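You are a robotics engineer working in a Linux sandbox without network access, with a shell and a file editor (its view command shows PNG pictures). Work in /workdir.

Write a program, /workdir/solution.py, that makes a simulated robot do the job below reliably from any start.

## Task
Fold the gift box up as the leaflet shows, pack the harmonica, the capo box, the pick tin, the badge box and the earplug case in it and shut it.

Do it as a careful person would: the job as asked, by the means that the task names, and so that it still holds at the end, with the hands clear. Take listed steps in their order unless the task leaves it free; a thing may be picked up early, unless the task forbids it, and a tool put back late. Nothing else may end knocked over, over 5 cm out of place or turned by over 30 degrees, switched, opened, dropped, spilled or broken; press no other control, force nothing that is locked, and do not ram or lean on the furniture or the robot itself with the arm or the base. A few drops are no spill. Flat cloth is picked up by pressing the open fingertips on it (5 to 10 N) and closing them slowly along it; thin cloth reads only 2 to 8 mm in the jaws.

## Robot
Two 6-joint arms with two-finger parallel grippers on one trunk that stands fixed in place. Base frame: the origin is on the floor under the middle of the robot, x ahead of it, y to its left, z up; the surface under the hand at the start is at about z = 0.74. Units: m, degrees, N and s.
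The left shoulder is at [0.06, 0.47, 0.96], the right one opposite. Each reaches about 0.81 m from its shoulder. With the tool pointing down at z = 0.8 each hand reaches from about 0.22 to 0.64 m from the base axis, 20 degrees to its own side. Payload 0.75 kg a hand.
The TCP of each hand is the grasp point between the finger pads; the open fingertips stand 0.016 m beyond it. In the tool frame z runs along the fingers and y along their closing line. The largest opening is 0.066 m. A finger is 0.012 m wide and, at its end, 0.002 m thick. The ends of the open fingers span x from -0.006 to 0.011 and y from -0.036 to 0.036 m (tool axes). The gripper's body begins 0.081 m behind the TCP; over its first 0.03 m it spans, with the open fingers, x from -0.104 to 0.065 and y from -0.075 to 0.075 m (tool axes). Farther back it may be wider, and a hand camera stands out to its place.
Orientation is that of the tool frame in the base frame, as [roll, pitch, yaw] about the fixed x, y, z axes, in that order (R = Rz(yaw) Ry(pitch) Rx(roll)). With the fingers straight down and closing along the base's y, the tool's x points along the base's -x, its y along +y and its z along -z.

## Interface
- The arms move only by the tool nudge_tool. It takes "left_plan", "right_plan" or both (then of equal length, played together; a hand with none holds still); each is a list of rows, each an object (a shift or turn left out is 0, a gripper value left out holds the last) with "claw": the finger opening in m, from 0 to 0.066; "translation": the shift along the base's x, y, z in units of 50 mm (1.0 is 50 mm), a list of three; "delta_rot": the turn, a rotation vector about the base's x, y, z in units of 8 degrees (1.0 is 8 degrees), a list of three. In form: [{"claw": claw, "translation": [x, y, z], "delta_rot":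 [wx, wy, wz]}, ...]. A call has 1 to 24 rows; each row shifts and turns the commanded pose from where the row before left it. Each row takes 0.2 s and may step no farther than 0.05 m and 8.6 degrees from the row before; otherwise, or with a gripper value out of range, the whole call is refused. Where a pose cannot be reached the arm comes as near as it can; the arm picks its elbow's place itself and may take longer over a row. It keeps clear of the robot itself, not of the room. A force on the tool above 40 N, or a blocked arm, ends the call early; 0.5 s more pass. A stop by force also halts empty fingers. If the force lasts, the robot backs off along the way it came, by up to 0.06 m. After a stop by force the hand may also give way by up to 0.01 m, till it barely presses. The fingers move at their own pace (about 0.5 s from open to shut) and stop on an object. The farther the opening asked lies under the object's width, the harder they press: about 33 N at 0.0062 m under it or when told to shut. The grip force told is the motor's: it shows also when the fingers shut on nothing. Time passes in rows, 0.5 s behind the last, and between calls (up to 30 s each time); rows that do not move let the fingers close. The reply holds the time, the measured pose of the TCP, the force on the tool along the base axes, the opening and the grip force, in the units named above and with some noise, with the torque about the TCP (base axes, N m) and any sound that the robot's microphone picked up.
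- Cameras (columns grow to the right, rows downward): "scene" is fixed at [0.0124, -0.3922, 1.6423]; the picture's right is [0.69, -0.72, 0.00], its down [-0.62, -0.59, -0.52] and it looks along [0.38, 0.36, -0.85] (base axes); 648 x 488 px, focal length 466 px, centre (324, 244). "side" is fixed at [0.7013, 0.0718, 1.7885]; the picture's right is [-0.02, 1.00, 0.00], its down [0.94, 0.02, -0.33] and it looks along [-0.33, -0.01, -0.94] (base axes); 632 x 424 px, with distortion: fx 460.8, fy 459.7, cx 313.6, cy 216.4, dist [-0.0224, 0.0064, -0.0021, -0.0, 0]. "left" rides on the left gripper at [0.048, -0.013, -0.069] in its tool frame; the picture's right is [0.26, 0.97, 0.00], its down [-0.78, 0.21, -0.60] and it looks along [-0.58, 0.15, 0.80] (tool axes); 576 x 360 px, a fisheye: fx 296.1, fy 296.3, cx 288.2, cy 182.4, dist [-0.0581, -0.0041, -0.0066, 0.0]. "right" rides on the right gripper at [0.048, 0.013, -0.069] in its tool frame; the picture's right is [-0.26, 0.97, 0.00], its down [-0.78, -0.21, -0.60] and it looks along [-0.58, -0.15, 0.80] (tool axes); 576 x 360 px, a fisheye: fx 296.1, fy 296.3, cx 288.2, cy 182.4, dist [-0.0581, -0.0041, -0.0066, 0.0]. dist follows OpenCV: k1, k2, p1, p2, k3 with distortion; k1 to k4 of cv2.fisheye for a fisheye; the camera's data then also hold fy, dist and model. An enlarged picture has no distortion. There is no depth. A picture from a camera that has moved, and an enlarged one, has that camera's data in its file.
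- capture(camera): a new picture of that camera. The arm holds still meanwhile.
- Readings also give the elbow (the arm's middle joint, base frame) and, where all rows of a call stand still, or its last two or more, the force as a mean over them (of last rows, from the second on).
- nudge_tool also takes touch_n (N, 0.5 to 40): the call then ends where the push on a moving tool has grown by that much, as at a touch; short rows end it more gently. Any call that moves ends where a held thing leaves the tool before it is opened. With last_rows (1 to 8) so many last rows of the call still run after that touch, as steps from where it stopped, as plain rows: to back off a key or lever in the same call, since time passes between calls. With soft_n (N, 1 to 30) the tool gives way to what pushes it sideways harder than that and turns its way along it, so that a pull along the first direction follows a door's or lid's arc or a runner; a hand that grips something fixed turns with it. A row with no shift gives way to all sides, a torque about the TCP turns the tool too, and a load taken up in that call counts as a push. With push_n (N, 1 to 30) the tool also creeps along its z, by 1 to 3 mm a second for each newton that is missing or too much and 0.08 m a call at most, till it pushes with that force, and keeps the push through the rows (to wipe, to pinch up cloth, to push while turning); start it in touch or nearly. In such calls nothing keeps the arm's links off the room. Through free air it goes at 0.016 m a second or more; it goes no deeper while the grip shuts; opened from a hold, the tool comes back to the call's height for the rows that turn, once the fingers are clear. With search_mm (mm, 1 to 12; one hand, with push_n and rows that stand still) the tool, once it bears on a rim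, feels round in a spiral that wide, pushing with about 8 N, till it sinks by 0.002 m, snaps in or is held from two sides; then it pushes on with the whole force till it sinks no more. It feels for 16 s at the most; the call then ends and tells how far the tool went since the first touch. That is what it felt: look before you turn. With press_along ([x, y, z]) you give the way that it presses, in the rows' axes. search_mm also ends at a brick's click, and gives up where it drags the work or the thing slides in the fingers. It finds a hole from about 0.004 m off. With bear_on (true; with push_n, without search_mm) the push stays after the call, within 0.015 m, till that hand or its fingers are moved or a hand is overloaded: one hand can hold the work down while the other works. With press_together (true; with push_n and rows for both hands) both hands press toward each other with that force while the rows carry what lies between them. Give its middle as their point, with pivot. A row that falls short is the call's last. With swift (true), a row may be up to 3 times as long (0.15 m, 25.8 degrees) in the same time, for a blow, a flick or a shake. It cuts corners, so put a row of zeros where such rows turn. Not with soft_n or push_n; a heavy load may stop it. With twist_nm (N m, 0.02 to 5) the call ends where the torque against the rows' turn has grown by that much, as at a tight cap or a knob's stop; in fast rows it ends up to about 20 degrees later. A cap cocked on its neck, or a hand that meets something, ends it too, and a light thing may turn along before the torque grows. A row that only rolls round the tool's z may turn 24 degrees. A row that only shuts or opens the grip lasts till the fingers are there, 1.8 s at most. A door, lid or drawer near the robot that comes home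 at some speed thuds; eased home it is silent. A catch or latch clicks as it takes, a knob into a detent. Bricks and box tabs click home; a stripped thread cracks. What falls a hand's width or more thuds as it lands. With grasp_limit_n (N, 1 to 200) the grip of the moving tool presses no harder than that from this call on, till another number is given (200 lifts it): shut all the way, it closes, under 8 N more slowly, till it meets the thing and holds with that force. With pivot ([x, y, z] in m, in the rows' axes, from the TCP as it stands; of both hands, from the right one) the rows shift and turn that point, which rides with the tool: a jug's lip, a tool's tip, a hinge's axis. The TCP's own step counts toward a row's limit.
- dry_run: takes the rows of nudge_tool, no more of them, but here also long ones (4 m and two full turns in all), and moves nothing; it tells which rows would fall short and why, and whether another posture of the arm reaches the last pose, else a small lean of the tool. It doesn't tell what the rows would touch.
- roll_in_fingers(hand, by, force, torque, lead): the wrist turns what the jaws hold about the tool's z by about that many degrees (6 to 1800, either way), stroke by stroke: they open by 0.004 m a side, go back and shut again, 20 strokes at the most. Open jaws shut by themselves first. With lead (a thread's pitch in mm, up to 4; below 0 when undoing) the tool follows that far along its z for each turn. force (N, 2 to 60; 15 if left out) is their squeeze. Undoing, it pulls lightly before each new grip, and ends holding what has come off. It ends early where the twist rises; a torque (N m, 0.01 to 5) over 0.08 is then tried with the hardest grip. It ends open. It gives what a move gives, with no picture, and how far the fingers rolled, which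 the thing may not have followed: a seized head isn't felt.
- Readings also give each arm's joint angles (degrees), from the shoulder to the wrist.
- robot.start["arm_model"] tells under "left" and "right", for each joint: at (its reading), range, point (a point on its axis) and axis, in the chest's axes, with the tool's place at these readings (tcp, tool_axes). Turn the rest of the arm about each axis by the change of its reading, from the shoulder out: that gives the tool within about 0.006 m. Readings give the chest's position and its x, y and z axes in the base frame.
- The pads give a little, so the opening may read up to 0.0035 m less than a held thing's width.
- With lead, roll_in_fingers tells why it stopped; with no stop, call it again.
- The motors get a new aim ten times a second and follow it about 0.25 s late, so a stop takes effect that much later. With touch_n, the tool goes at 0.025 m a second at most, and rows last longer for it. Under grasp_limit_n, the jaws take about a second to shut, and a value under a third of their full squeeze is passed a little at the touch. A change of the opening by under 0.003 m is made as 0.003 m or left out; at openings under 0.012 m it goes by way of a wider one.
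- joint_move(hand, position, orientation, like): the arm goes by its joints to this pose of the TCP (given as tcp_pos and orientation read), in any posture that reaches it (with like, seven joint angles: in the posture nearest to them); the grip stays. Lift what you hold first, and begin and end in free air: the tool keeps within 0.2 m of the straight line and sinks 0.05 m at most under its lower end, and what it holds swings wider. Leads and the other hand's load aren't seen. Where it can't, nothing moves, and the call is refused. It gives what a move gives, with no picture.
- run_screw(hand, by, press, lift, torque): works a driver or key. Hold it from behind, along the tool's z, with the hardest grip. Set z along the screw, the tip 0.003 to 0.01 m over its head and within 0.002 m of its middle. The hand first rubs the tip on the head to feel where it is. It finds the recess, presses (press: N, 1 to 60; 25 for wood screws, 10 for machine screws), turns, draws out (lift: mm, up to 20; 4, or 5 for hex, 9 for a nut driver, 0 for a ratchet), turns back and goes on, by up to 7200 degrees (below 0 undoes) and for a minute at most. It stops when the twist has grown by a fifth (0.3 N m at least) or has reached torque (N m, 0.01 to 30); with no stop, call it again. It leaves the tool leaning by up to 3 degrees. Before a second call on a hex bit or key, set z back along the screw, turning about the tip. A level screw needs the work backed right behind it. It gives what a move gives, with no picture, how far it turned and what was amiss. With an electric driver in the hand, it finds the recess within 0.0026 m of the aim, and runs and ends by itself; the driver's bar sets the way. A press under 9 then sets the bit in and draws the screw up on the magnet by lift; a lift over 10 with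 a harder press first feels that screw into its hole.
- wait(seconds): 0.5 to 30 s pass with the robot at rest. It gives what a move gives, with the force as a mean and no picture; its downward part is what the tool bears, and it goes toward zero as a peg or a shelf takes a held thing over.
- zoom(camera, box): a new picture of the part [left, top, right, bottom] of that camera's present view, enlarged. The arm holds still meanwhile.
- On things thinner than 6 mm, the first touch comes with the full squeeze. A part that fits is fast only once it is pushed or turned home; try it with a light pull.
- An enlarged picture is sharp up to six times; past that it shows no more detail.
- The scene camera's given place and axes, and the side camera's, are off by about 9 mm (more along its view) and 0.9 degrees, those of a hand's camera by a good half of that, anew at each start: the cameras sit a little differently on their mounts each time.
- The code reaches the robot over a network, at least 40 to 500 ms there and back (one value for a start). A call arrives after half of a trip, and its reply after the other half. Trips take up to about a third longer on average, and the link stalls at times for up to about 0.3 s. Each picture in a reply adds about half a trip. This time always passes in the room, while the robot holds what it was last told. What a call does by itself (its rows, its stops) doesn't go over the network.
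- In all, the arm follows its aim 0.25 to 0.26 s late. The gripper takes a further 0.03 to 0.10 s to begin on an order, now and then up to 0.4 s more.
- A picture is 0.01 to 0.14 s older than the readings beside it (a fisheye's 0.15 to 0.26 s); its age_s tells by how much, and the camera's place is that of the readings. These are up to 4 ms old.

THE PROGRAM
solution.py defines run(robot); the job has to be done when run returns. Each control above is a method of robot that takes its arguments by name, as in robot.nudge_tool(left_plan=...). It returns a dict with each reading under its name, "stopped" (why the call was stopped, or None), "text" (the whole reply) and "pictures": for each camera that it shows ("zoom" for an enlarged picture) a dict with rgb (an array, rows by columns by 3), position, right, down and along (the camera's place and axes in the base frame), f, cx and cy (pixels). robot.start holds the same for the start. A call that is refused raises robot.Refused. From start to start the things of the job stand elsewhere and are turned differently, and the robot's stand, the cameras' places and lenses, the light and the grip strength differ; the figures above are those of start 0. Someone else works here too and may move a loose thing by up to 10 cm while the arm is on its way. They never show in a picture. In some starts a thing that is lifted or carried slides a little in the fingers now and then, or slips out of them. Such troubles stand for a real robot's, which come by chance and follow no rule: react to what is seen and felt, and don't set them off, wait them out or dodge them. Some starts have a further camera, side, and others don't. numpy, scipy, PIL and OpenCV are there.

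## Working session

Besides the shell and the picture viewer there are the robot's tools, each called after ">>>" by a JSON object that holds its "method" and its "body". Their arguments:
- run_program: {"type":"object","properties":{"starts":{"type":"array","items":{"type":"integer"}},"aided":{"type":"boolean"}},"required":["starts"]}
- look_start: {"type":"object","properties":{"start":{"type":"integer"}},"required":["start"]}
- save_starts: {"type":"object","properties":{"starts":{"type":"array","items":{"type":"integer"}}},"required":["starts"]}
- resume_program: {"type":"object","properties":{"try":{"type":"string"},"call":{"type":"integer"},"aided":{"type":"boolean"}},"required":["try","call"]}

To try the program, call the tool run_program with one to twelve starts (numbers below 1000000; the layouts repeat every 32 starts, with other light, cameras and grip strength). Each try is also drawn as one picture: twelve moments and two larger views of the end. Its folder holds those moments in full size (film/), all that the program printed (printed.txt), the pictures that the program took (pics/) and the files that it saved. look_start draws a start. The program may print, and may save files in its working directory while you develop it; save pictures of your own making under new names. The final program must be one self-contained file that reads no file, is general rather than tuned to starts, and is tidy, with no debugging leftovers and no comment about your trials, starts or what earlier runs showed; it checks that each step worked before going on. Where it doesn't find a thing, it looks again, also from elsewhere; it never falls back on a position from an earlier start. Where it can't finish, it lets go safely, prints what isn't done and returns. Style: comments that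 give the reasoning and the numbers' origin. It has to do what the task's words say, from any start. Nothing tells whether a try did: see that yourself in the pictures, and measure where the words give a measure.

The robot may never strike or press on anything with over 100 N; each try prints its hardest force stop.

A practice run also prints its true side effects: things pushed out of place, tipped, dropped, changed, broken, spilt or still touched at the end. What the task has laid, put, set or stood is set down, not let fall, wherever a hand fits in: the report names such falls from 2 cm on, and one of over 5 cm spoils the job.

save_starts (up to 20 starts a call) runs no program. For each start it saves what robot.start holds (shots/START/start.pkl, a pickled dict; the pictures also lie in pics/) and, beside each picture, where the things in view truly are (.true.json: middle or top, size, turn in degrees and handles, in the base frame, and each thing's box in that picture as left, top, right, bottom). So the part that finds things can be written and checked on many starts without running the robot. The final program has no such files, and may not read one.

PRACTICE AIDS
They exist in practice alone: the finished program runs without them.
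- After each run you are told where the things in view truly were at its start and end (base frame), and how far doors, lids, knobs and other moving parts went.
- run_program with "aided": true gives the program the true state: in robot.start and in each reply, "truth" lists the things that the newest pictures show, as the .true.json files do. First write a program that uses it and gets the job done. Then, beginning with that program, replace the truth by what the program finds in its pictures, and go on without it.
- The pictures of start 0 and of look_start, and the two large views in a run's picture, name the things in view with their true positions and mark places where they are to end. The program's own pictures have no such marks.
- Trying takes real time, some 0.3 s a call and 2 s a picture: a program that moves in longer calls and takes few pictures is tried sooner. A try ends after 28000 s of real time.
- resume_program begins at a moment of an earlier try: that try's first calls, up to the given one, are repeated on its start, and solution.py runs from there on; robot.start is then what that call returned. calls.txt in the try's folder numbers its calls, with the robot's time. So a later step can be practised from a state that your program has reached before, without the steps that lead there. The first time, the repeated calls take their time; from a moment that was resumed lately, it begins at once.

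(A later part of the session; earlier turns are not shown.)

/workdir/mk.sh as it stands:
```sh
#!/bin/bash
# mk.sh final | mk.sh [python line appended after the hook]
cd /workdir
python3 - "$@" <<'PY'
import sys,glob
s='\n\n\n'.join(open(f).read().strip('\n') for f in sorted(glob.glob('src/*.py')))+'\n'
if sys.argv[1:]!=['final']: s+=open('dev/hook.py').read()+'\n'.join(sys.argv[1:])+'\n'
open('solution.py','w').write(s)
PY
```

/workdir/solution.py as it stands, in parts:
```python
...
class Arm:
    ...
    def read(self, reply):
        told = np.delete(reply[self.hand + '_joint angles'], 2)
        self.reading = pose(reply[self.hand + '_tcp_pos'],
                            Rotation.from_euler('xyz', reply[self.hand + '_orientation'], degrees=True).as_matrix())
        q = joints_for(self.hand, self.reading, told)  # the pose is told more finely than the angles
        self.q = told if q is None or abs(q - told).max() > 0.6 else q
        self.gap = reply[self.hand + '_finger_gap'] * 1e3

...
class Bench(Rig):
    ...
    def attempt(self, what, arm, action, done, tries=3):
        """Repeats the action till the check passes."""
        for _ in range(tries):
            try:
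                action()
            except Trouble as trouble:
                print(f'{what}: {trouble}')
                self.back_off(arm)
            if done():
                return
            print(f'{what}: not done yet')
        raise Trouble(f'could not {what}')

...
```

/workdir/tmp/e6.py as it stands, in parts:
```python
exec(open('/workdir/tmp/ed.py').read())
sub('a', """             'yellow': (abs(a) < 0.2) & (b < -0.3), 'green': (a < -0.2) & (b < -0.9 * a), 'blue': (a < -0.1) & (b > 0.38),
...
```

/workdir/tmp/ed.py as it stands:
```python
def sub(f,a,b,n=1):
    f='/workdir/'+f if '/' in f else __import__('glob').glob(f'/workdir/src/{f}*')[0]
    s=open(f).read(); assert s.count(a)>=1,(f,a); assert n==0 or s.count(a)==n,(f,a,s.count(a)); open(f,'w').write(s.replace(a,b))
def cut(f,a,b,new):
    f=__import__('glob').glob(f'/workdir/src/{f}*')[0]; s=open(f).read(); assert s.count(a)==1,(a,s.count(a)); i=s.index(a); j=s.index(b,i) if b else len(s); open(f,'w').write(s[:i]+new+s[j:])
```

```bash
cd /workdir && cat src/d_things.py
```

```text
# ----------------------------------------------------------------------------------------------- the things to pack

# name: length, width and height in mm; the colours that it shows; those of its print and glare, which decide nothing
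THINGS = {
    'harmonica': ((102, 27, 20), ('pale', 'brass'), ('yellow',)),
    'capo box': ((82, 36, 20), ('green',), ('pale',)),
    'pick tin': ((56, 40, 18), ('yellow',), ('pale', 'brass')),
    'badge box': ((72, 34, 18), ('blue',), ('pale',)),
    'earplug case': ((42, 42, 20), ('orange',), ('pale', 'brass')),
}


class Thing:
    """One of the things, lying at x, y with its length along yaw. The size (mm) tells which face is down."""

    def __init__(self, name, x=0, y=0, yaw=0, size=None, floor=0.0):
        self.name, self.size, self.floor = name, np.array(THINGS[name][0] if size is None else size), floor
        self.T = pose(UP * floor) @ on_table(x, y, yaw)
        self.xy, self.yaw = np.array([x, y]), yaw
        self.round = self.size[0] == self.size[1]

    def moved(self, x, y, yaw):
        return Thing(self.name, x, y, yaw, self.size, self.floor)

    def corners(self, margin=0):
        """The corners of its two ends; the earplug case, which is as wide as long, is a disc."""
        (length, width, height), half = self.size, self.size / 2 + (margin, margin, 0)
        ring = np.array(cos_sin(np.arange(0, 360, 20))).T if length in (width, height) else product((1, -1), repeat=2)
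        points = [(a, b, end) if self.round else (a, end, b) for a, b in ring for end in (1, -1)]
        return apply(self.T, (np.array(points) * half + UP * height / 2) / 1e3)

    def outline(self, margin=0):
        """Its footprint on the table."""
        hull = cv2.convexHull(self.corners(margin)[:, :2].astype('f'))[:, 0]
        return np.c_[hull, np.full(len(hull), TABLE)]

    def clearance(self, points):
        (x, y, z), (length, width, height) = abs(apply(inverse(self.T), points)).T, self.size / 1e3
        beyond = [np.hypot(x, y) - length / 2] if self.round else [x - length / 2, y - width / 2]
        return np.max([*beyond, z - height], 0).min()


def likeness(picture, name):
    """+1 where the picture has the thing's colours, -1 where it has others, 0 where it is dark (fingers, print)."""
    _, own, neutral = THINGS[name]
    colour = picture.colour
    layer = np.where(sum(colour[c] for c in ('wood', 'card', 'green', 'blue', 'yellow', 'orange', 'pale')), -1.0, 0.0)
    layer[sum(colour[c] for c in neutral) > 0] = 0
    layer[sum(colour[c] for c in own) > 0] = 1
    # Pale patches far longer than any of the things are the leaflet, the floor or a wall.
    count, patches, stats, _ = cv2.connectedComponentsWithStats(
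        cv2.morphologyEx(colour['pale'].astype(np.uint8), cv2.MORPH_OPEN, np.ones((3, 3), np.uint8)))
    for i in 1 + np.flatnonzero(stats[1:count, cv2.CC_STAT_AREA] > 150):
        rays = picture.rays(np.argwhere(patches == i)[::7, ::-1])
        spots = rays[:, :2] * (picture.T[2, 3] - TABLE - 0.02) / np.maximum(-rays[:, 2:], 0.1)
        if np.ptp(spots, axis=0).max() > 0.16:
            layer[patches == i] = -1
    return layer.astype('f')


def fit_thing(picture, thing, layer):
    """Slides and turns the thing till its silhouette covers its colours; also gives how well it does (1 at best)."""
    def silhouette(x, margin=0):
        hull = cv2.convexHull(picture.project(thing.moved(*x).corners(margin)).astype('f'))
        return cv2.fillConvexPoly(np.zeros(layer.shape, np.uint8), np.round(hull * 16).astype('i'), 1, shift=4)

    def score(x):
        inside = silhouette(x)
        return cv2.mean(layer, inside)[0] - cv2.mean(layer, silhouette(x, 7) - inside)[0]

    x, best = climb(score, [*thing.xy, thing.yaw], [0.006, 0.006, 8])
    pixels = picture.project(thing.moved(*x).corners())
    whole = (pixels > 0).all() and (pixels < layer.shape[::-1]).all()
    return thing.moved(*x), best / 2 * whole


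def find_thing(picture, guesses, region):
    """The best match within a region of the table's map for any of the ways that a thing may lie, and its quality."""
    layer, fits = likeness(picture, guesses[0].name), []
    for thing in guesses:
        evidence = np.where(region, from_above(picture, layer, thing.floor + thing.size[2] / 2e3), -1).astype('f')
        footprint = thing.moved(0, 0, 0).outline(2)[:, :2]
        _, *x = best_match(evidence, [footprint], [0] if thing.round else range(0, 180, 12), rim=4)
        fits.append(fit_thing(picture, thing.moved(*x), layer))
    return max(fits, key=lambda fit: fit[1])
```

```bash
cd /workdir && cat > tmp/e1.py <<'EOF'
exec(open('/workdir/tmp/ed.py').read())
sub('h', "        except Trouble as trouble:\n            print(f'Stopped:", "        except (Trouble, ValueError) as trouble:  # the latter comes from a fit that has nothing to work on\n            print(f'Stopped:")
EOF
python3 tmp/e1.py && ./mk.sh final && python3 -c "import solution; print(solution.run)" && tail -14 solution.py && md5sum solution.py
```

```text
<function run at 0x7f9f91fcfa60>


def run(robot):
    job = Job(robot)
    steps = job.steps()
    for i, (what, step) in enumerate(steps):
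        try:
            step()
        except (Trouble, ValueError) as trouble:  # the latter comes from a fit that has nothing to work on
            print(f'Stopped: {trouble}. Not done: {"; ".join(what for what, _ in steps[i:])}.')
            for arm in job.arms.values():
                job.back_off(arm)
            return
    print('The box is folded, packed and shut.')
f15b45a184939459820363e3b3ad734a  solution.py
```

>>> {"method": "run_program", "body": {"starts": [200,201,202,203,204,205,206,207,208,209,210,211], "aided": false}}

```text
start 200: the program ran to its end; ended at 2017 s after 895 calls; force stops 0; side effects: none; picture: runs/080_start200/film.png
truly, at the start (base frame, m): gift box middle [0.459, -0.139, 0.741], turned 30.0 degrees; harmonica middle [0.661, -0.405, 0.75], turned 68.0 degrees; gift box inside top [0.458, -0.137, 0.743], turned 30.0 degrees; capo box middle [0.552, -0.407, 0.75], turned 35.0 degrees; pick tin middle [0.343, -0.353, 0.749], turned 11.0 degrees; badge box middle [0.419, 0.289, 0.749], turned 66.0 degrees; earplug case middle [0.572, 0.325, 0.75], turned -9.0 degrees; gift box left side middle [0.352, -0.199, 0.741], turned to 0.0 degrees (shut 90.0, open 0.0); gift box left front ear middle [0.402, -0.289, 0.741], turned to -0.0 degrees (shut 90.0, open 0.0); gift box left lid wing middle [0.26, -0.016, 0.741], turned to 0.0 degrees (shut 90.0, open 0.0); gift box lid middle [0.36, 0.036, 0.741], turned to -0.0 degrees (shut 90.0, open 0.0); gift box lid flap middle [0.313, 0.118, 0.741], turned to 0.0 degrees (shut 90.0, open 0.0); gift box left back ear middle [0.301, -0.11, 0.741], turned to 0.0 degrees (shut 90.0, open 0.0); gift box front wall middle [0.51, -0.229, 0.741], turned to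 -0.0 degrees (shut 90.0, open 0.0); gift box back wall middle [0.408, -0.049, 0.741], turned to -0.0 degrees (shut 90.0, open 0.0); gift box wall top middle [0.525, -0.255, 0.741], turned to -0.0 degrees (shut 90.0, open 0.0)
truly, at the end (base frame, m): gift box middle [0.383, -0.006, 0.741], turned 0.0 degrees; harmonica middle [0.353, 0.038, 0.753], turned 0.0 degrees; gift box inside top [0.383, -0.005, 0.743], turned 0.0 degrees; capo box middle [0.343, 0.006, 0.753], turned 1.0 degrees; pick tin middle [0.433, -0.032, 0.752], turned 180.0 degrees; badge box middle [0.353, -0.046, 0.752], turned -1.0 degrees; earplug case middle [0.439, 0.024, 0.753], turned -101.0 degrees; gift box wall top middle [0.382, -0.08, 0.795], turned to 90.5 degrees (shut 90.0, open 0.0); gift box left front ear middle [0.315, -0.079, 0.768], turned to 89.6 degrees (shut 90.0, open 0.0); gift box front wall middle [0.382, -0.083, 0.768], turned to 89.5 degrees (shut 90.0, open 0.0); gift box left back ear middle [0.316, 0.068, 0.768], turned to 89.5 degrees (shut 90.0, open 0.0); gift box inner wall middle [0.382, -0.076, 0.768], turned to 88.7 degrees (shut 90.0, open 0.0); gift box lid flap middle [0.382, -0.071, 0.772], turned to 87.3 degrees (shut 90.0, open 0.0); gift box back wall middle [0.383, 0.071, 0.768], turned to 87.6 degrees (shut 90.0, open 0.0); gift box right front ear middle [0.45, -0.08, 0.768], turned to 89.6 degrees (shut 90.0, open 0.0); gift box right back ear middle [0.451, 0.067, 0.768], turned to 89.5 degrees (shut 90.0, open 0.0)
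truly, parts that move: gift box left side turns from 90 (shut) to 0 (open) degrees: 0 at the start, 0 to 157.1 on the way, 89.4 at the end; gift box left front ear turns from 90 (shut) to 0 (open) degrees: -0 at the start, -61.5 to 144 on the way, 89.6 at the end; gift box left lid wing turns from 90 (shut) to 0 (open) degrees: 0 at the start, 0 to 157 on the way, 89.2 at the end; gift box lid turns from 90 (shut) to 0 (open) degrees: -0 at the start, -1.3 to 92.4 on the way, 92.4 at the end; gift box lid flap turns from 90 (shut) to 0 (open) degrees: 0 at the start, 0 to 127.3 on the way, 87.3 at the end; gift box left back ear turns from 90 (shut) to 0 (open) degrees: 0 at the start, -61.8 to 141.8 on the way, 89.5 at the end; gift box front wall turns from 90 (shut) to 0 (open) degrees: -0 at the start, -0.1 to 90.5 on the way, 89.5 at the end; gift box back wall turns from 90 (shut) to 0 (open) degrees: -0 at the start, -1.9 to 90.6 on the way, 87.6 at the end
move the pick tin: the pick tin is not between the fingers
The box is folded, packed and shut.

start 201: the program ran to its end; ended at 2084 s after 965 calls; force stops 0; side effects: none; picture: runs/080_start201/film.png
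truly, at the start (base frame, m): gift box middle [0.411, -0.111, 0.741], turned -8.0 degrees; harmonica middle [0.544, -0.308, 0.75], turned 162.0 degrees; gift box inside top [0.411, -0.109, 0.743], turned -8.0 degrees; capo box middle [0.374, -0.378, 0.75], turned -110.0 degrees; pick tin middle [0.503, -0.448, 0.749], turned -88.0 degrees; badge box middle [0.529, 0.273, 0.749], turned 147.0 degrees; earplug case middle [0.423, 0.353, 0.75], turned -168.0 degrees; gift box left back ear middle [0.304, 0.008, 0.741], turned to 0.0 degrees (shut 90.0, open 0.0); gift box inner wall middle [0.388, -0.271, 0.741], turned to -0.0 degrees (shut 90.0, open 0.0); gift box left lid wing middle [0.328, 0.108, 0.741], turned to 0.0 degrees (shut 90.0, open 0.0); gift box wall top middle [0.392, -0.242, 0.741], turned to -0.0 degrees (shut 90.0, open 0.0); gift box front wall middle [0.397, -0.213, 0.741], turned to -0.0 degrees (shut 90.0, open 0.0); gift box left side middle [0.289, -0.093, 0.741], turned to 0.0 degrees (shut 90.0, open 0.0); gift box back wall middle [0.425, -0.008, 0.741], turned to -0.0 degrees (shut 90.0, open 0.0); gift box lid middle [0.439, 0.089, 0.741], turned to 0.0 degrees (shut 90.0, open 0.0); gift box right front ear middle [0.518, -0.229, 0.741], turned to -0.0 degrees (shut 90.0, open 0.0)
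truly, at the end (base frame, m): gift box middle [0.375, -0.014, 0.741], turned 3.0 degrees; harmonica middle [0.341, 0.032, 0.753], turned 2.0 degrees; gift box inside top [0.375, -0.013, 0.743], turned 3.0 degrees; capo box middle [0.334, 0.0, 0.753], turned 2.0 degrees; pick tin middle [0.425, -0.043, 0.752], turned 6.0 degrees; badge box middle [0.35, -0.051, 0.752], turned -179.0 degrees; earplug case middle [0.426, 0.019, 0.753], turned 131.0 degrees; gift box left front ear middle [0.312, -0.091, 0.768], turned to 89.6 degrees (shut 90.0, open 0.0); gift box wall top middle [0.379, -0.088, 0.795], turned to 90.4 degrees (shut 90.0, open 0.0); gift box front wall middle [0.379, -0.091, 0.768], turned to 89.5 degrees (shut 90.0, open 0.0); gift box inner wall middle [0.379, -0.084, 0.768], turned to 88.9 degrees (shut 90.0, open 0.0); gift box lid flap middle [0.378, -0.08, 0.772], turned to 87.3 degrees (shut 90.0, open 0.0); gift box left back ear middle [0.304, 0.056, 0.768], turned to 89.5 degrees (shut 90.0, open 0.0); gift box back wall middle [0.371, 0.063, 0.768], turned to 87.6 degrees (shut 90.0, open 0.0); gift box right front ear middle [0.446, -0.084, 0.768], turned to 89.6 degrees (shut 90.0, open 0.0); gift box right back ear middle [0.439, 0.062, 0.768], turned to 89.5 degrees (shut 90.0, open 0.0)
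truly, parts that move: gift box left back ear turns from 90 (shut) to 0 (open) degrees: 0 at the start, -66 to 146.6 on the way, 89.5 at the end; gift box inner wall turns from 90 (shut) to 0 (open) degrees: -0 at the start, -0 to 126.3 on the way, 88.9 at the end; gift box left lid wing turns from 90 (shut) to 0 (open) degrees: 0 at the start, 0 to 160.5 on the way, 89.9 at the end; gift box wall top turns from 90 (shut) to 0 (open) degrees: -0 at the start, -2 to 93.8 on the way, 90.4 at the end; gift box front wall turns from 90 (shut) to 0 (open) degrees: -0 at the start, -0.1 to 90.6 on the way, 89.5 at the end; gift box left side turns from 90 (shut) to 0 (open) degrees: 0 at the start, 0 to 158.5 on the way, 89.7 at the end; gift box back wall turns from 90 (shut) to 0 (open) degrees: -0 at the start, -1.6 to 90.5 on the way, 87.6 at the end; gift box lid turns from 90 (shut) to 0 (open) degrees: 0 at the start, -0.6 to 92.4 on the way, 92.4 at the end
raise the flap: not done yet
slide the box: not done yet
move the pick tin: stopped in row 7 (right hand): the held thing left the tool; the commanded pose is now the measured one
move the badge box: the badge box is not between the fingers
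The box is folded, packed and shut.

start 202: the program ran to its end; ended at 2010 s after 925 calls; force stops 0; side effects: none; picture: runs/080_start202/film.png
truly, at the start (base frame, m): gift box middle [0.472, -0.04, 0.741], turned 1.0 degrees; harmonica middle [0.608, -0.33, 0.75], turned 71.0 degrees; gift box inside top [0.472, -0.038, 0.743], turned 1.0 degrees; capo box middle [0.488, -0.298, 0.75], turned 0.0 degrees; pick tin middle [0.413, -0.428, 0.749], turned 99.0 degrees; badge box middle [0.453, 0.371, 0.749], turned -154.0 degrees; earplug case middle [0.608, 0.32, 0.75], turned 125.0 degrees; gift box left back ear middle [0.348, 0.061, 0.741], turned to 0.0 degrees (shut 90.0, open 0.0); gift box left front ear middle [0.351, -0.144, 0.741], turned to -0.0 degrees (shut 90.0, open 0.0); gift box left lid wing middle [0.357, 0.163, 0.741], turned to 0.0 degrees (shut 90.0, open 0.0); gift box wall top middle [0.474, -0.173, 0.741], turned to -0.0 degrees (shut 90.0, open 0.0); gift box inner wall middle [0.475, -0.202, 0.741], turned to -0.0 degrees (shut 90.0, open 0.0); gift box front wall middle [0.474, -0.143, 0.741], turned to -0.0 degrees (shut 90.0, open 0.0); gift box left side middle [0.349, -0.042, 0.741], turned to 0.0 degrees (shut 90.0, open 0.0); gift box back wall middle [0.471, 0.063, 0.741], turned to -0.0 degrees (shut 90.0, open 0.0); gift box lid middle [0.469, 0.161, 0.741], turned to 0.0 degrees (shut 90.0, open 0.0)
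truly, at the end (base frame, m): gift box middle [0.381, -0.006, 0.741], turned 0.0 degrees; harmonica middle [0.352, 0.042, 0.753], turned 3.0 degrees; gift box inside top [0.381, -0.004, 0.743], turned 0.0 degrees; capo box middle [0.349, 0.01, 0.753], turned 3.0 degrees; pick tin middle [0.427, -0.032, 0.752], turned 1.0 degrees; badge box middle [0.355, -0.045, 0.752], turned -179.0 degrees; earplug case middle [0.435, 0.027, 0.753], turned 76.0 degrees; gift box wall top middle [0.382, -0.079, 0.794], turned to 90.6 degrees (shut 90.0, open 0.0); gift box left front ear middle [0.315, -0.08, 0.768], turned to 89.6 degrees (shut 90.0, open 0.0); gift box left back ear middle [0.313, 0.067, 0.768], turned to 89.4 degrees (shut 90.0, open 0.0); gift box front wall middle [0.382, -0.083, 0.768], turned to 89.5 degrees (shut 90.0, open 0.0); gift box back wall middle [0.381, 0.072, 0.768], turned to 87.7 degrees (shut 90.0, open 0.0); gift box inner wall middle [0.382, -0.076, 0.768], turned to 88.7 degrees (shut 90.0, open 0.0); gift box lid flap middle [0.382, -0.071, 0.772], turned to 87.4 degrees (shut 90.0, open 0.0); gift box right front ear middle [0.449, -0.079, 0.768], turned to 89.6 degrees (shut 90.0, open 0.0); gift box right back ear middle [0.448, 0.068, 0.768], turned to 89.5 degrees (shut 90.0, open 0.0)
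truly, parts that move: gift box left back ear turns from 90 (shut) to 0 (open) degrees: 0 at the start, -63.9 to 138.9 on the way, 89.4 at the end; gift box left front ear turns from 90 (shut) to 0 (open) degrees: -0 at the start, -63.6 to 144.9 on the way, 89.6 at the end; gift box left lid wing turns from 90 (shut) to 0 (open) degrees: 0 at the start, 0 to 158.7 on the way, 89.8 at the end; gift box wall top turns from 90 (shut) to 0 (open) degrees: -0 at the start, -0.3 to 93.8 on the way, 90.6 at the end; gift box inner wall turns from 90 (shut) to 0 (open) degrees: -0 at the start, -0 to 128.7 on the way, 88.7 at the end; gift box front wall turns from 90 (shut) to 0 (open) degrees: -0 at the start, -0.1 to 90.6 on the way, 89.5 at the end; gift box left side turns from 90 (shut) to 0 (open) degrees: 0 at the start, 0 to 157.8 on the way, 89.3 at the end; gift box back wall turns from 90 (shut) to 0 (open) degrees: -0 at the start, -2.2 to 90.6 on the way, 87.7 at the end
move the pick tin: stopped in row 6 (right hand): the held thing left the tool; the commanded pose is now the measured one
raise the far wing: not done yet
move the capo box: stopped in row 4 (right hand): the held thing left the tool; the commanded pose is now the measured one
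The box is folded, packed and shut.

start 203: the program ran to its end; ended at 1827 s after 853 calls; force stops 0; side effects: none; picture: runs/080_start203/film.png
truly, at the start (base frame, m): gift box middle [0.341, -0.051, 0.741], turned 25.0 degrees; harmonica middle [0.368, -0.439, 0.75], turned 80.0 degrees; gift box inside top [0.34, -0.05, 0.743], turned 25.0 degrees; capo box middle [0.542, -0.295, 0.75], turned -102.0 degrees; pick tin middle [0.255, -0.318, 0.749], turned 55.0 degrees; badge box middle [0.381, 0.385, 0.749], turned 78.0 degrees; earplug case middle [0.469, 0.343, 0.75], turned 127.0 degrees; gift box right back ear middle [0.409, 0.094, 0.741], turned to 0.0 degrees (shut 90.0, open 0.0); gift box back wall middle [0.297, 0.043, 0.741], turned to -0.0 degrees (shut 90.0, open 0.0); gift box right lid wing middle [0.356, 0.182, 0.741], turned to 0.0 degrees (shut 90.0, open 0.0); gift box lid middle [0.255, 0.131, 0.741], turned to -0.0 degrees (shut 90.0, open 0.0); gift box inner wall middle [0.409, -0.198, 0.741], turned to -0.0 degrees (shut 90.0, open 0.0); gift box wall top middle [0.397, -0.172, 0.741], turned to -0.0 degrees (shut 90.0, open 0.0); gift box front wall middle [0.384, -0.145, 0.741], turned to -0.0 degrees (shut 90.0, open 0.0); gift box right side middle [0.452, 0.001, 0.741], turned to -0.0 degrees (shut 90.0, open 0.0); gift box left front ear middle [0.272, -0.196, 0.741], turned to -0.0 degrees (shut 90.0, open 0.0)
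truly, at the end (base frame, m): gift box middle [0.374, -0.021, 0.741], turned 1.0 degrees; harmonica middle [0.349, 0.027, 0.753], turned -2.0 degrees; gift box inside top [0.373, -0.019, 0.743], turned 1.0 degrees; capo box middle [0.342, -0.004, 0.753], turned 178.0 degrees; pick tin middle [0.419, -0.044, 0.752], turned 180.0 degrees; badge box middle [0.345, -0.056, 0.752], turned 0.0 degrees; earplug case middle [0.427, 0.014, 0.753], turned 39.0 degrees; gift box wall top middle [0.375, -0.095, 0.794], turned to 90.5 degrees (shut 90.0, open 0.0); gift box left front ear middle [0.308, -0.096, 0.768], turned to 89.6 degrees (shut 90.0, open 0.0); gift box front wall middle [0.375, -0.098, 0.768], turned to 89.5 degrees (shut 90.0, open 0.0); gift box inner wall middle [0.375, -0.091, 0.768], turned to 88.7 degrees (shut 90.0, open 0.0); gift box lid flap middle [0.375, -0.086, 0.772], turned to 87.2 degrees (shut 90.0, open 0.0); gift box right front ear middle [0.443, -0.093, 0.768], turned to 89.6 degrees (shut 90.0, open 0.0); gift box left back ear middle [0.304, 0.051, 0.768], turned to 89.5 degrees (shut 90.0, open 0.0); gift box back wall middle [0.372, 0.057, 0.768], turned to 87.6 degrees (shut 90.0, open 0.0); gift box left side middle [0.277, -0.023, 0.768], turned to 89.3 degrees (shut 90.0, open 0.0)
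truly, parts that move: gift box right back ear turns from 90 (shut) to 0 (open) degrees: 0 at the start, -58 to 156.6 on the way, 86.1 at the end; gift box back wall turns from 90 (shut) to 0 (open) degrees: -0 at the start, -2.1 to 90.8 on the way, 87.6 at the end; gift box right lid wing turns from 90 (shut) to 0 (open) degrees: 0 at the start, 0 to 157.8 on the way, 93.8 at the end; gift box lid turns from 90 (shut) to 0 (open) degrees: -0 at the start, -0.5 to 92.6 on the way, 92.6 at the end; gift box inner wall turns from 90 (shut) to 0 (open) degrees: -0 at the start, -0 to 125.8 on the way, 88.7 at the end; gift box wall top turns from 90 (shut) to 0 (open) degrees: -0 at the start, -1 to 93.8 on the way, 90.5 at the end; gift box front wall turns from 90 (shut) to 0 (open) degrees: -0 at the start, -0.1 to 90.5 on the way, 89.5 at the end; gift box right side turns from 90 (shut) to 0 (open) degrees: -0 at the start, -0 to 156.1 on the way, 89.6 at the end
raise the flap: not done yet
The box is folded, packed and shut.

start 204: the program ran to its end; ended at 2330 s after 945 calls; force stops 0; side effects: none; picture: runs/080_start204/film.png
truly, at the start (base frame, m): gift box middle [0.396, -0.099, 0.741], turned 11.0 degrees; harmonica middle [0.475, -0.407, 0.75], turned 68.0 degrees; gift box inside top [0.396, -0.097, 0.743], turned 11.0 degrees; capo box middle [0.34, -0.394, 0.75], turned 20.0 degrees; pick tin middle [0.629, -0.315, 0.749], turned 132.0 degrees; badge box middle [0.506, 0.208, 0.749], turned 171.0 degrees; earplug case middle [0.423, 0.266, 0.75], turned -167.0 degrees; gift box lid middle [0.357, 0.098, 0.741], turned to 0.0 degrees (shut 90.0, open 0.0); gift box back wall middle [0.376, 0.002, 0.741], turned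 to -0.0 degrees (shut 90.0, open 0.0); gift box left lid wing middle [0.246, 0.079, 0.741], turned to 0.0 degrees (shut 90.0, open 0.0); gift box left back ear middle [0.255, -0.023, 0.741], turned to 0.0 degrees (shut 90.0, open 0.0); gift box lid flap middle [0.338, 0.19, 0.741], turned to 0.0 degrees (shut 90.0, open 0.0); gift box right lid wing middle [0.466, 0.124, 0.741], turned to 0.0 degrees (shut 90.0, open 0.0); gift box right back ear middle [0.497, 0.026, 0.741], turned to 0.0 degrees (shut 90.0, open 0.0); gift box left side middle [0.275, -0.123, 0.741], turned to 0.0 degrees (shut 90.0, open 0.0); gift box left front ear middle [0.296, -0.224, 0.741], turned to -0.0 degrees (shut 90.0, open 0.0)
truly, at the end (base frame, m): gift box middle [0.372, -0.018, 0.741], turned 0.0 degrees; harmonica middle [0.348, 0.033, 0.753], turned -1.0 degrees; gift box inside top [0.372, -0.016, 0.743], turned 0.0 degrees; capo box middle [0.342, -0.004, 0.753], turned 178.0 degrees; pick tin middle [0.424, -0.045, 0.752], turned -176.0 degrees; badge box middle [0.341, -0.057, 0.752], turned 180.0 degrees; earplug case middle [0.426, 0.013, 0.753], turned -22.0 degrees; gift box wall top middle [0.371, -0.091, 0.794], turned to 90.6 degrees (shut 90.0, open 0.0); gift box left front ear middle [0.304, -0.091, 0.768], turned to 89.6 degrees (shut 90.0, open 0.0); gift box front wall middle [0.371, -0.094, 0.768], turned to 89.5 degrees (shut 90.0, open 0.0); gift box inner wall middle [0.371, -0.087, 0.768], turned to 88.7 degrees (shut 90.0, open 0.0); gift box lid flap middle [0.371, -0.083, 0.772], turned to 87.3 degrees (shut 90.0, open 0.0); gift box left back ear middle [0.305, 0.056, 0.768], turned to 89.4 degrees (shut 90.0, open 0.0); gift box right front ear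 middle [0.439, -0.091, 0.768], turned to 89.6 degrees (shut 90.0, open 0.0); gift box back wall middle [0.372, 0.06, 0.768], turned to 87.6 degrees (shut 90.0, open 0.0); gift box left side middle [0.275, -0.017, 0.768], turned to 89.3 degrees (shut 90.0, open 0.0)
truly, parts that move: gift box lid turns from 90 (shut) to 0 (open) degrees: 0 at the start, -0.5 to 92.4 on the way, 92.4 at the end; gift box back wall turns from 90 (shut) to 0 (open) degrees: -0 at the start, -1.5 to 90.5 on the way, 87.6 at the end; gift box left lid wing turns from 90 (shut) to 0 (open) degrees: 0 at the start, 0 to 158.2 on the way, 90 at the end; gift box left back ear turns from 90 (shut) to 0 (open) degrees: 0 at the start, -58.1 to 139.8 on the way, 89.4 at the end; gift box lid flap turns from 90 (shut) to 0 (open) degrees: 0 at the start, 0 to 124.3 on the way, 87.3 at the end; gift box right lid wing turns from 90 (shut) to 0 (open) degrees: 0 at the start, 0 to 156.2 on the way, 92.6 at the end; gift box right back ear turns from 90 (shut) to 0 (open) degrees: 0 at the start, -45 to 153.7 on the way, 91.4 at the end; gift box left side turns from 90 (shut) to 0 (open) degrees: 0 at the start, 0 to 156 on the way, 89.3 at the end
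raise the near wing: not done yet
The box is folded, packed and shut.

start 205: the program ran to its end; ended at 2204 s after 888 calls; force stops 0; side effects: none; picture: runs/080_start205/film.png
truly, at the start (base frame, m): gift box middle [0.434, -0.078, 0.741], turned -12.0 degrees; harmonica middle [0.407, -0.31, 0.75], turned -90.0 degrees; gift box inside top [0.434, -0.076, 0.743], turned -12.0 degrees; capo box middle [0.509, -0.414, 0.75], turned -85.0 degrees; pick tin middle [0.36, -0.427, 0.749], turned 152.0 degrees; badge box middle [0.608, 0.318, 0.749], turned -131.0 degrees; earplug case middle [0.513, 0.337, 0.75], turned -117.0 degrees; gift box left back ear middle [0.336, 0.048, 0.741], turned to 0.0 degrees (shut 90.0, open 0.0); gift box left lid wing middle [0.368, 0.146, 0.741], turned to 0.0 degrees (shut 90.0, open 0.0); gift box back wall middle [0.456, 0.023, 0.741], turned to 0.0 degrees (shut 90.0, open 0.0); gift box lid middle [0.477, 0.119, 0.741], turned to 0.0 degrees (shut 90.0, open 0.0); gift box left side middle [0.314, -0.052, 0.741], turned to -0.0 degrees (shut 90.0, open 0.0); gift box lid flap middle [0.497, 0.21, 0.741], turned to 0.0 degrees (shut 90.0, open 0.0); gift box inner wall middle [0.399, -0.237, 0.741], turned to -0.0 degrees (shut 90.0, open 0.0); gift box wall top middle [0.406, -0.208, 0.741], turned to -0.0 degrees (shut 90.0, open 0.0); gift box front wall middle [0.412, -0.179, 0.741], turned to -0.0 degrees (shut 90.0, open 0.0)
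truly, at the end (base frame, m): gift box middle [0.387, -0.015, 0.741], turned 1.0 degrees; harmonica middle [0.358, 0.033, 0.753], turned -180.0 degrees; gift box inside top [0.387, -0.013, 0.743], turned 1.0 degrees; capo box middle [0.348, 0.002, 0.753], turned 180.0 degrees; pick tin middle [0.435, -0.039, 0.752], turned 0.0 degrees; badge box middle [0.358, -0.048, 0.752], turned -180.0 degrees; earplug case middle [0.442, 0.015, 0.753], turned 166.0 degrees; gift box wall top middle [0.389, -0.088, 0.795], turned to 90.2 degrees (shut 90.0, open 0.0); gift box left front ear middle [0.321, -0.09, 0.768], turned to 89.6 degrees (shut 90.0, open 0.0); gift box front wall middle [0.389, -0.091, 0.768], turned to 89.5 degrees (shut 90.0, open 0.0); gift box inner wall middle [0.389, -0.084, 0.768], turned to 89.0 degrees (shut 90.0, open 0.0); gift box lid flap middle [0.388, -0.08, 0.772], turned to 87.3 degrees (shut 90.0, open 0.0); gift box left back ear middle [0.318, 0.057, 0.768], turned to 89.4 degrees (shut 90.0, open 0.0); gift box back wall middle [0.385, 0.063, 0.768], turned to 87.6 degrees (shut 90.0, open 0.0); gift box right front ear middle [0.456, -0.086, 0.768], turned to 89.6 degrees (shut 90.0, open 0.0); gift box right back ear middle [0.452, 0.061, 0.768], turned to 89.5 degrees (shut 90.0, open 0.0)
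truly, parts that move: gift box left back ear turns from 90 (shut) to 0 (open) degrees: 0 at the start, -59.9 to 140.2 on the way, 89.4 at the end; gift box left lid wing turns from 90 (shut) to 0 (open) degrees: 0 at the start, 0 to 159.8 on the way, 88.8 at the end; gift box back wall turns from 90 (shut) to 0 (open) degrees: 0 at the start, -1.9 to 90.7 on the way, 87.6 at the end; gift box lid turns from 90 (shut) to 0 (open) degrees: 0 at the start, -1.2 to 92.5 on the way, 92.5 at the end; gift box left side turns from 90 (shut) to 0 (open) degrees: -0 at the start, -0 to 156.6 on the way, 89.3 at the end; gift box lid flap turns from 90 (shut) to 0 (open) degrees: 0 at the start, 0 to 130.2 on the way, 87.3 at the end; gift box inner wall turns from 90 (shut) to 0 (open) degrees: -0 at the start, -0 to 126.2 on the way, 89 at the end; gift box wall top turns from 90 (shut) to 0 (open) degrees: -0 at the start, -0.3 to 93.7 on the way, 90.2 at the end
The box is folded, packed and shut.

start 206: the program ran to its end; ended at 1834 s after 846 calls; force stops 0; side effects: none; picture: runs/080_start206/film.png
truly, at the start (base frame, m): gift box middle [0.45, -0.046, 0.741], turned 0.0 degrees; harmonica middle [0.602, -0.294, 0.75], turned 70.0 degrees; gift box inside top [0.45, -0.044, 0.743], turned 0.0 degrees; capo box middle [0.415, -0.333, 0.75], turned -49.0 degrees; pick tin middle [0.323, -0.424, 0.749], turned -166.0 degrees; badge box middle [0.508, 0.413, 0.749], turned -138.0 degrees; earplug case middle [0.592, 0.328, 0.75], turned -113.0 degrees; gift box left back ear middle [0.326, 0.056, 0.741], turned to 0.0 degrees (shut 90.0, open 0.0); gift box left front ear middle [0.328, -0.149, 0.741], turned to -0.0 degrees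 (shut 90.0, open 0.0); gift box left lid wing middle [0.337, 0.158, 0.741], turned to 0.0 degrees (shut 90.0, open 0.0); gift box left side middle [0.327, -0.047, 0.741], turned to 0.0 degrees (shut 90.0, open 0.0); gift box wall top middle [0.451, -0.179, 0.741], turned to -0.0 degrees (shut 90.0, open 0.0); gift box front wall middle [0.451, -0.149, 0.741], turned to -0.0 degrees (shut 90.0, open 0.0); gift box inner wall middle [0.451, -0.209, 0.741], turned to -0.0 degrees (shut 90.0, open 0.0); gift box back wall middle [0.449, 0.057, 0.741], turned to -0.0 degrees (shut 90.0, open 0.0); gift box lid middle [0.449, 0.155, 0.741], turned to 0.0 degrees (shut 90.0, open 0.0)
truly, at the end (base frame, m): gift box middle [0.381, -0.006, 0.741], turned 2.0 degrees; harmonica middle [0.352, 0.042, 0.753], turned 2.0 degrees; gift box inside top [0.381, -0.004, 0.743], turned 2.0 degrees; capo box middle [0.342, 0.009, 0.753], turned 1.0 degrees; pick tin middle [0.428, -0.03, 0.752], turned 2.0 degrees; badge box middle [0.357, -0.042, 0.752], turned -176.0 degrees; earplug case middle [0.436, 0.025, 0.753], turned 142.0 degrees; gift box left front ear middle [0.316, -0.082, 0.768], turned to 89.6 degrees (shut 90.0, open 0.0); gift box wall top middle [0.384, -0.08, 0.794], turned to 90.6 degrees (shut 90.0, open 0.0); gift box front wall middle [0.384, -0.083, 0.768], turned to 89.5 degrees (shut 90.0, open 0.0); gift box inner wall middle [0.384, -0.076, 0.768], turned to 88.7 degrees (shut 90.0, open 0.0); gift box lid flap middle [0.383, -0.071, 0.772], turned to 87.3 degrees (shut 90.0, open 0.0); gift box left back ear middle [0.31, 0.064, 0.768], turned to 89.5 degrees (shut 90.0, open 0.0); gift box back wall middle [0.377, 0.072, 0.768], turned to 87.6 degrees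 (shut 90.0, open 0.0); gift box right front ear middle [0.451, -0.077, 0.768], turned to 89.6 degrees (shut 90.0, open 0.0); gift box right back ear middle [0.445, 0.07, 0.768], turned to 89.5 degrees (shut 90.0, open 0.0)
truly, parts that move: gift box left back ear turns from 90 (shut) to 0 (open) degrees: 0 at the start, -63.6 to 142 on the way, 89.5 at the end; gift box left front ear turns from 90 (shut) to 0 (open) degrees: -0 at the start, -63.3 to 143.5 on the way, 89.6 at the end; gift box left lid wing turns from 90 (shut) to 0 (open) degrees: 0 at the start, 0 to 158.8 on the way, 89.2 at the end; gift box left side turns from 90 (shut) to 0 (open) degrees: 0 at the start, 0 to 157.7 on the way, 89.5 at the end; gift box wall top turns from 90 (shut) to 0 (open) degrees: -0 at the start, -0.5 to 93.8 on the way, 90.6 at the end; gift box front wall turns from 90 (shut) to 0 (open) degrees: -0 at the start, -0.1 to 90.6 on the way, 89.5 at the end; gift box inner wall turns from 90 (shut) to 0 (open) degrees: -0 at the start, -0 to 125.5 on the way, 88.7 at the end; gift box back wall turns from 90 (shut) to 0 (open) degrees: -0 at the start, -2.2 to 90.6 on the way, 87.6 at the end
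raise the far side: not done yet
raise the flap: not done yet
The box is folded, packed and shut.

start 207: the program ran to its end; ended at 2178 s after 941 calls; force stops 1, the hardest at 40 N; side effects: none; picture: runs/080_start207/film.png
truly, at the start (base frame, m): gift box middle [0.375, -0.082, 0.741], turned -28.0 degrees; harmonica middle [0.345, -0.407, 0.75], turned 31.0 degrees; gift box inside top [0.376, -0.081, 0.743], turned -28.0 degrees; capo box middle [0.364, -0.508, 0.75], turned -171.0 degrees; pick tin middle [0.627, -0.276, 0.749], turned -29.0 degrees; badge box middle [0.29, 0.407, 0.749], turned -104.0 degrees; earplug case middle [0.479, 0.298, 0.75], turned -164.0 degrees; gift box left back ear middle [0.315, 0.066, 0.741], turned to 0.0 degrees (shut 90.0, open 0.0); gift box left side middle [0.267, -0.024, 0.741], turned to 0.0 degrees (shut 90.0, open 0.0); gift box wall top middle [0.312, -0.2, 0.741], turned to -0.0 degrees (shut 90.0, open 0.0); gift box inner wall middle [0.298, -0.226, 0.741], turned to -0.0 degrees (shut 90.0, open 0.0); gift box front wall middle [0.326, -0.173, 0.741], turned to -0.0 degrees (shut 90.0, open 0.0); gift box back wall middle [0.424, 0.009, 0.741], turned to -0.0 degrees (shut 90.0, open 0.0); gift box right front ear middle [0.435, -0.231, 0.741], turned to -0.0 degrees (shut 90.0, open 0.0); gift box left lid wing middle [0.373, 0.151, 0.741], turned to 0.0 degrees (shut 90.0, open 0.0); gift box left front ear middle [0.218, -0.115, 0.741], turned to -0.0 degrees (shut 90.0, open 0.0)
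truly, at the end (base frame, m): gift box middle [0.381, -0.014, 0.741], turned 2.0 degrees; harmonica middle [0.352, 0.036, 0.753], turned 0.0 degrees; gift box inside top [0.381, -0.013, 0.743], turned 2.0 degrees; capo box middle [0.345, 0.004, 0.753], turned -180.0 degrees; pick tin middle [0.432, -0.038, 0.752], turned 3.0 degrees; badge box middle [0.353, -0.046, 0.752], turned 2.0 degrees; earplug case middle [0.436, 0.024, 0.753], turned 134.0 degrees; gift box left front ear middle [0.316, -0.09, 0.768], turned to 89.6 degrees (shut 90.0, open 0.0); gift box wall top middle [0.383, -0.088, 0.795], turned to 87.0 degrees (shut 90.0, open 0.0); gift box front wall middle [0.383, -0.091, 0.768], turned to 89.5 degrees (shut 90.0, open 0.0); gift box inner wall middle [0.383, -0.084, 0.769], turned to 92.2 degrees (shut 90.0, open 0.0); gift box lid flap middle [0.383, -0.079, 0.772], turned to 87.4 degrees (shut 90.0, open 0.0); gift box left back ear middle [0.31, 0.057, 0.768], turned to 89.4 degrees (shut 90.0, open 0.0); gift box back wall middle [0.378, 0.063, 0.768], turned to 87.6 degrees (shut 90.0, open 0.0); gift box right front ear middle [0.451, -0.085, 0.768], turned to 89.6 degrees (shut 90.0, open 0.0); gift box left side middle [0.284, -0.018, 0.768], turned to 89.3 degrees (shut 90.0, open 0.0)
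truly, parts that move: gift box left back ear turns from 90 (shut) to 0 (open) degrees: 0 at the start, -69.2 to 142.9 on the way, 89.4 at the end; gift box left side turns from 90 (shut) to 0 (open) degrees: 0 at the start, 0 to 159.5 on the way, 89.3 at the end; gift box wall top turns from 90 (shut) to 0 (open) degrees: -0 at the start, -0.1 to 90.1 on the way, 87 at the end; gift box inner wall turns from 90 (shut) to 0 (open) degrees: -0 at the start, -0 to 127.7 on the way, 92.2 at the end; gift box front wall turns from 90 (shut) to 0 (open) degrees: -0 at the start, -0.1 to 90.5 on the way, 89.5 at the end; gift box back wall turns from 90 (shut) to 0 (open) degrees: -0 at the start, -1.7 to 90.6 on the way, 87.6 at the end; gift box right front ear turns from 90 (shut) to 0 (open) degrees: -0 at the start, -40.6 to 144.2 on the way, 89.6 at the end; gift box left lid wing turns from 90 (shut) to 0 (open) degrees: 0 at the start, 0 to 157.5 on the way, 89.2 at the end
move the harmonica: the harmonica is not between the fingers
slide the box: stopped in row 2 (right hand): the force on the tool passed its limit at 40 N (the readings are from after the stop); the commanded pose is now the measured one
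slide the box: not done yet
raise the inner: not done yet
raise the flap: not done yet
The box is folded, packed and shut.

start 208: the program ran to its end; ended at 1972 s after 879 calls; force stops 0; side effects: none; picture: runs/080_start208/film.png
truly, at the start (base frame, m): gift box middle [0.462, -0.079, 0.741], turned 25.0 degrees; harmonica middle [0.668, -0.356, 0.75], turned 85.0 degrees; gift box inside top [0.462, -0.077, 0.743], turned 25.0 degrees; capo box middle [0.523, -0.396, 0.75], turned -106.0 degrees; pick tin middle [0.383, -0.327, 0.749], turned -124.0 degrees; badge box middle [0.368, 0.432, 0.749], turned 126.0 degrees; earplug case middle [0.353, 0.301, 0.75], turned -6.0 degrees; gift box lid middle [0.378, 0.104, 0.741], turned to 0.0 degrees (shut 90.0, open 0.0); gift box left lid wing middle [0.275, 0.06, 0.741], turned to 0.0 degrees (shut 90.0, open 0.0); gift box lid flap middle [0.339, 0.189, 0.741], turned to 0.0 degrees (shut 90.0, open 0.0); gift box back wall middle [0.419, 0.015, 0.741], turned to -0.0 degrees (shut 90.0, open 0.0); gift box left back ear middle [0.308, -0.037, 0.741], turned to 0.0 degrees (shut 90.0, open 0.0); gift box right lid wing middle [0.478, 0.154, 0.741], turned to 0.0 degrees (shut 90.0, open 0.0); gift box left front ear middle [0.394, -0.223, 0.741], turned to -0.0 degrees (shut 90.0, open 0.0); gift box left side middle [0.351, -0.13, 0.741], turned to 0.0 degrees (shut 90.0, open 0.0); gift box right back ear middle [0.531, 0.066, 0.741], turned to 0.0 degrees (shut 90.0, open 0.0)
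truly, at the end (base frame, m): gift box middle [0.371, -0.011, 0.741], turned 1.0 degrees; harmonica middle [0.347, 0.038, 0.753], turned -179.0 degrees; gift box inside top [0.371, -0.009, 0.743], turned 1.0 degrees; capo box middle [0.338, 0.0, 0.753], turned 179.0 degrees; pick tin middle [0.421, -0.033, 0.752], turned 1.0 degrees; badge box middle [0.344, -0.051, 0.752], turned 3.0 degrees; earplug case middle [0.427, 0.024, 0.753], turned -144.0 degrees; gift box wall top middle [0.373, -0.084, 0.794], turned to 90.5 degrees (shut 90.0, open 0.0); gift box left front ear middle [0.305, -0.086, 0.768], turned to 89.6 degrees (shut 90.0, open 0.0); gift box front wall middle [0.373, -0.087, 0.768], turned to 89.5 degrees (shut 90.0, open 0.0); gift box inner wall middle [0.373, -0.08, 0.768], turned to 88.7 degrees (shut 90.0, open 0.0); gift box lid flap middle [0.373, -0.076, 0.772], turned to 87.3 degrees (shut 90.0, open 0.0); gift box left back ear middle [0.302, 0.061, 0.768], turned to 89.5 degrees (shut 90.0, open 0.0); gift box back wall middle [0.369, 0.067, 0.768], turned to 87.6 degrees (shut 90.0, open 0.0); gift box right front ear middle [0.44, -0.082, 0.768], turned to 89.6 degrees (shut 90.0, open 0.0); gift box right back ear middle [0.437, 0.064, 0.768], turned to 89.5 degrees (shut 90.0, open 0.0)
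truly, parts that move: gift box lid turns from 90 (shut) to 0 (open) degrees: 0 at the start, -0.7 to 92.4 on the way, 92.4 at the end; gift box left lid wing turns from 90 (shut) to 0 (open) degrees: 0 at the start, 0 to 158.3 on the way, 90.1 at the end; gift box lid flap turns from 90 (shut) to 0 (open) degrees: 0 at the start, 0 to 126.8 on the way, 87.3 at the end; gift box back wall turns from 90 (shut) to 0 (open) degrees: -0 at the start, -2 to 90.6 on the way, 87.6 at the end; gift box left back ear turns from 90 (shut) to 0 (open) degrees: 0 at the start, -60.2 to 139.7 on the way, 89.5 at the end; gift box right lid wing turns from 90 (shut) to 0 (open) degrees: 0 at the start, 0 to 160.1 on the way, 95.1 at the end; gift box left front ear turns from 90 (shut) to 0 (open) degrees: -0 at the start, -59.8 to 142.7 on the way, 89.6 at the end; gift box left side turns from 90 (shut) to 0 (open) degrees: 0 at the start, 0 to 156.6 on the way, 89.3 at the end
raise the flap: not done yet
The box is folded, packed and shut.

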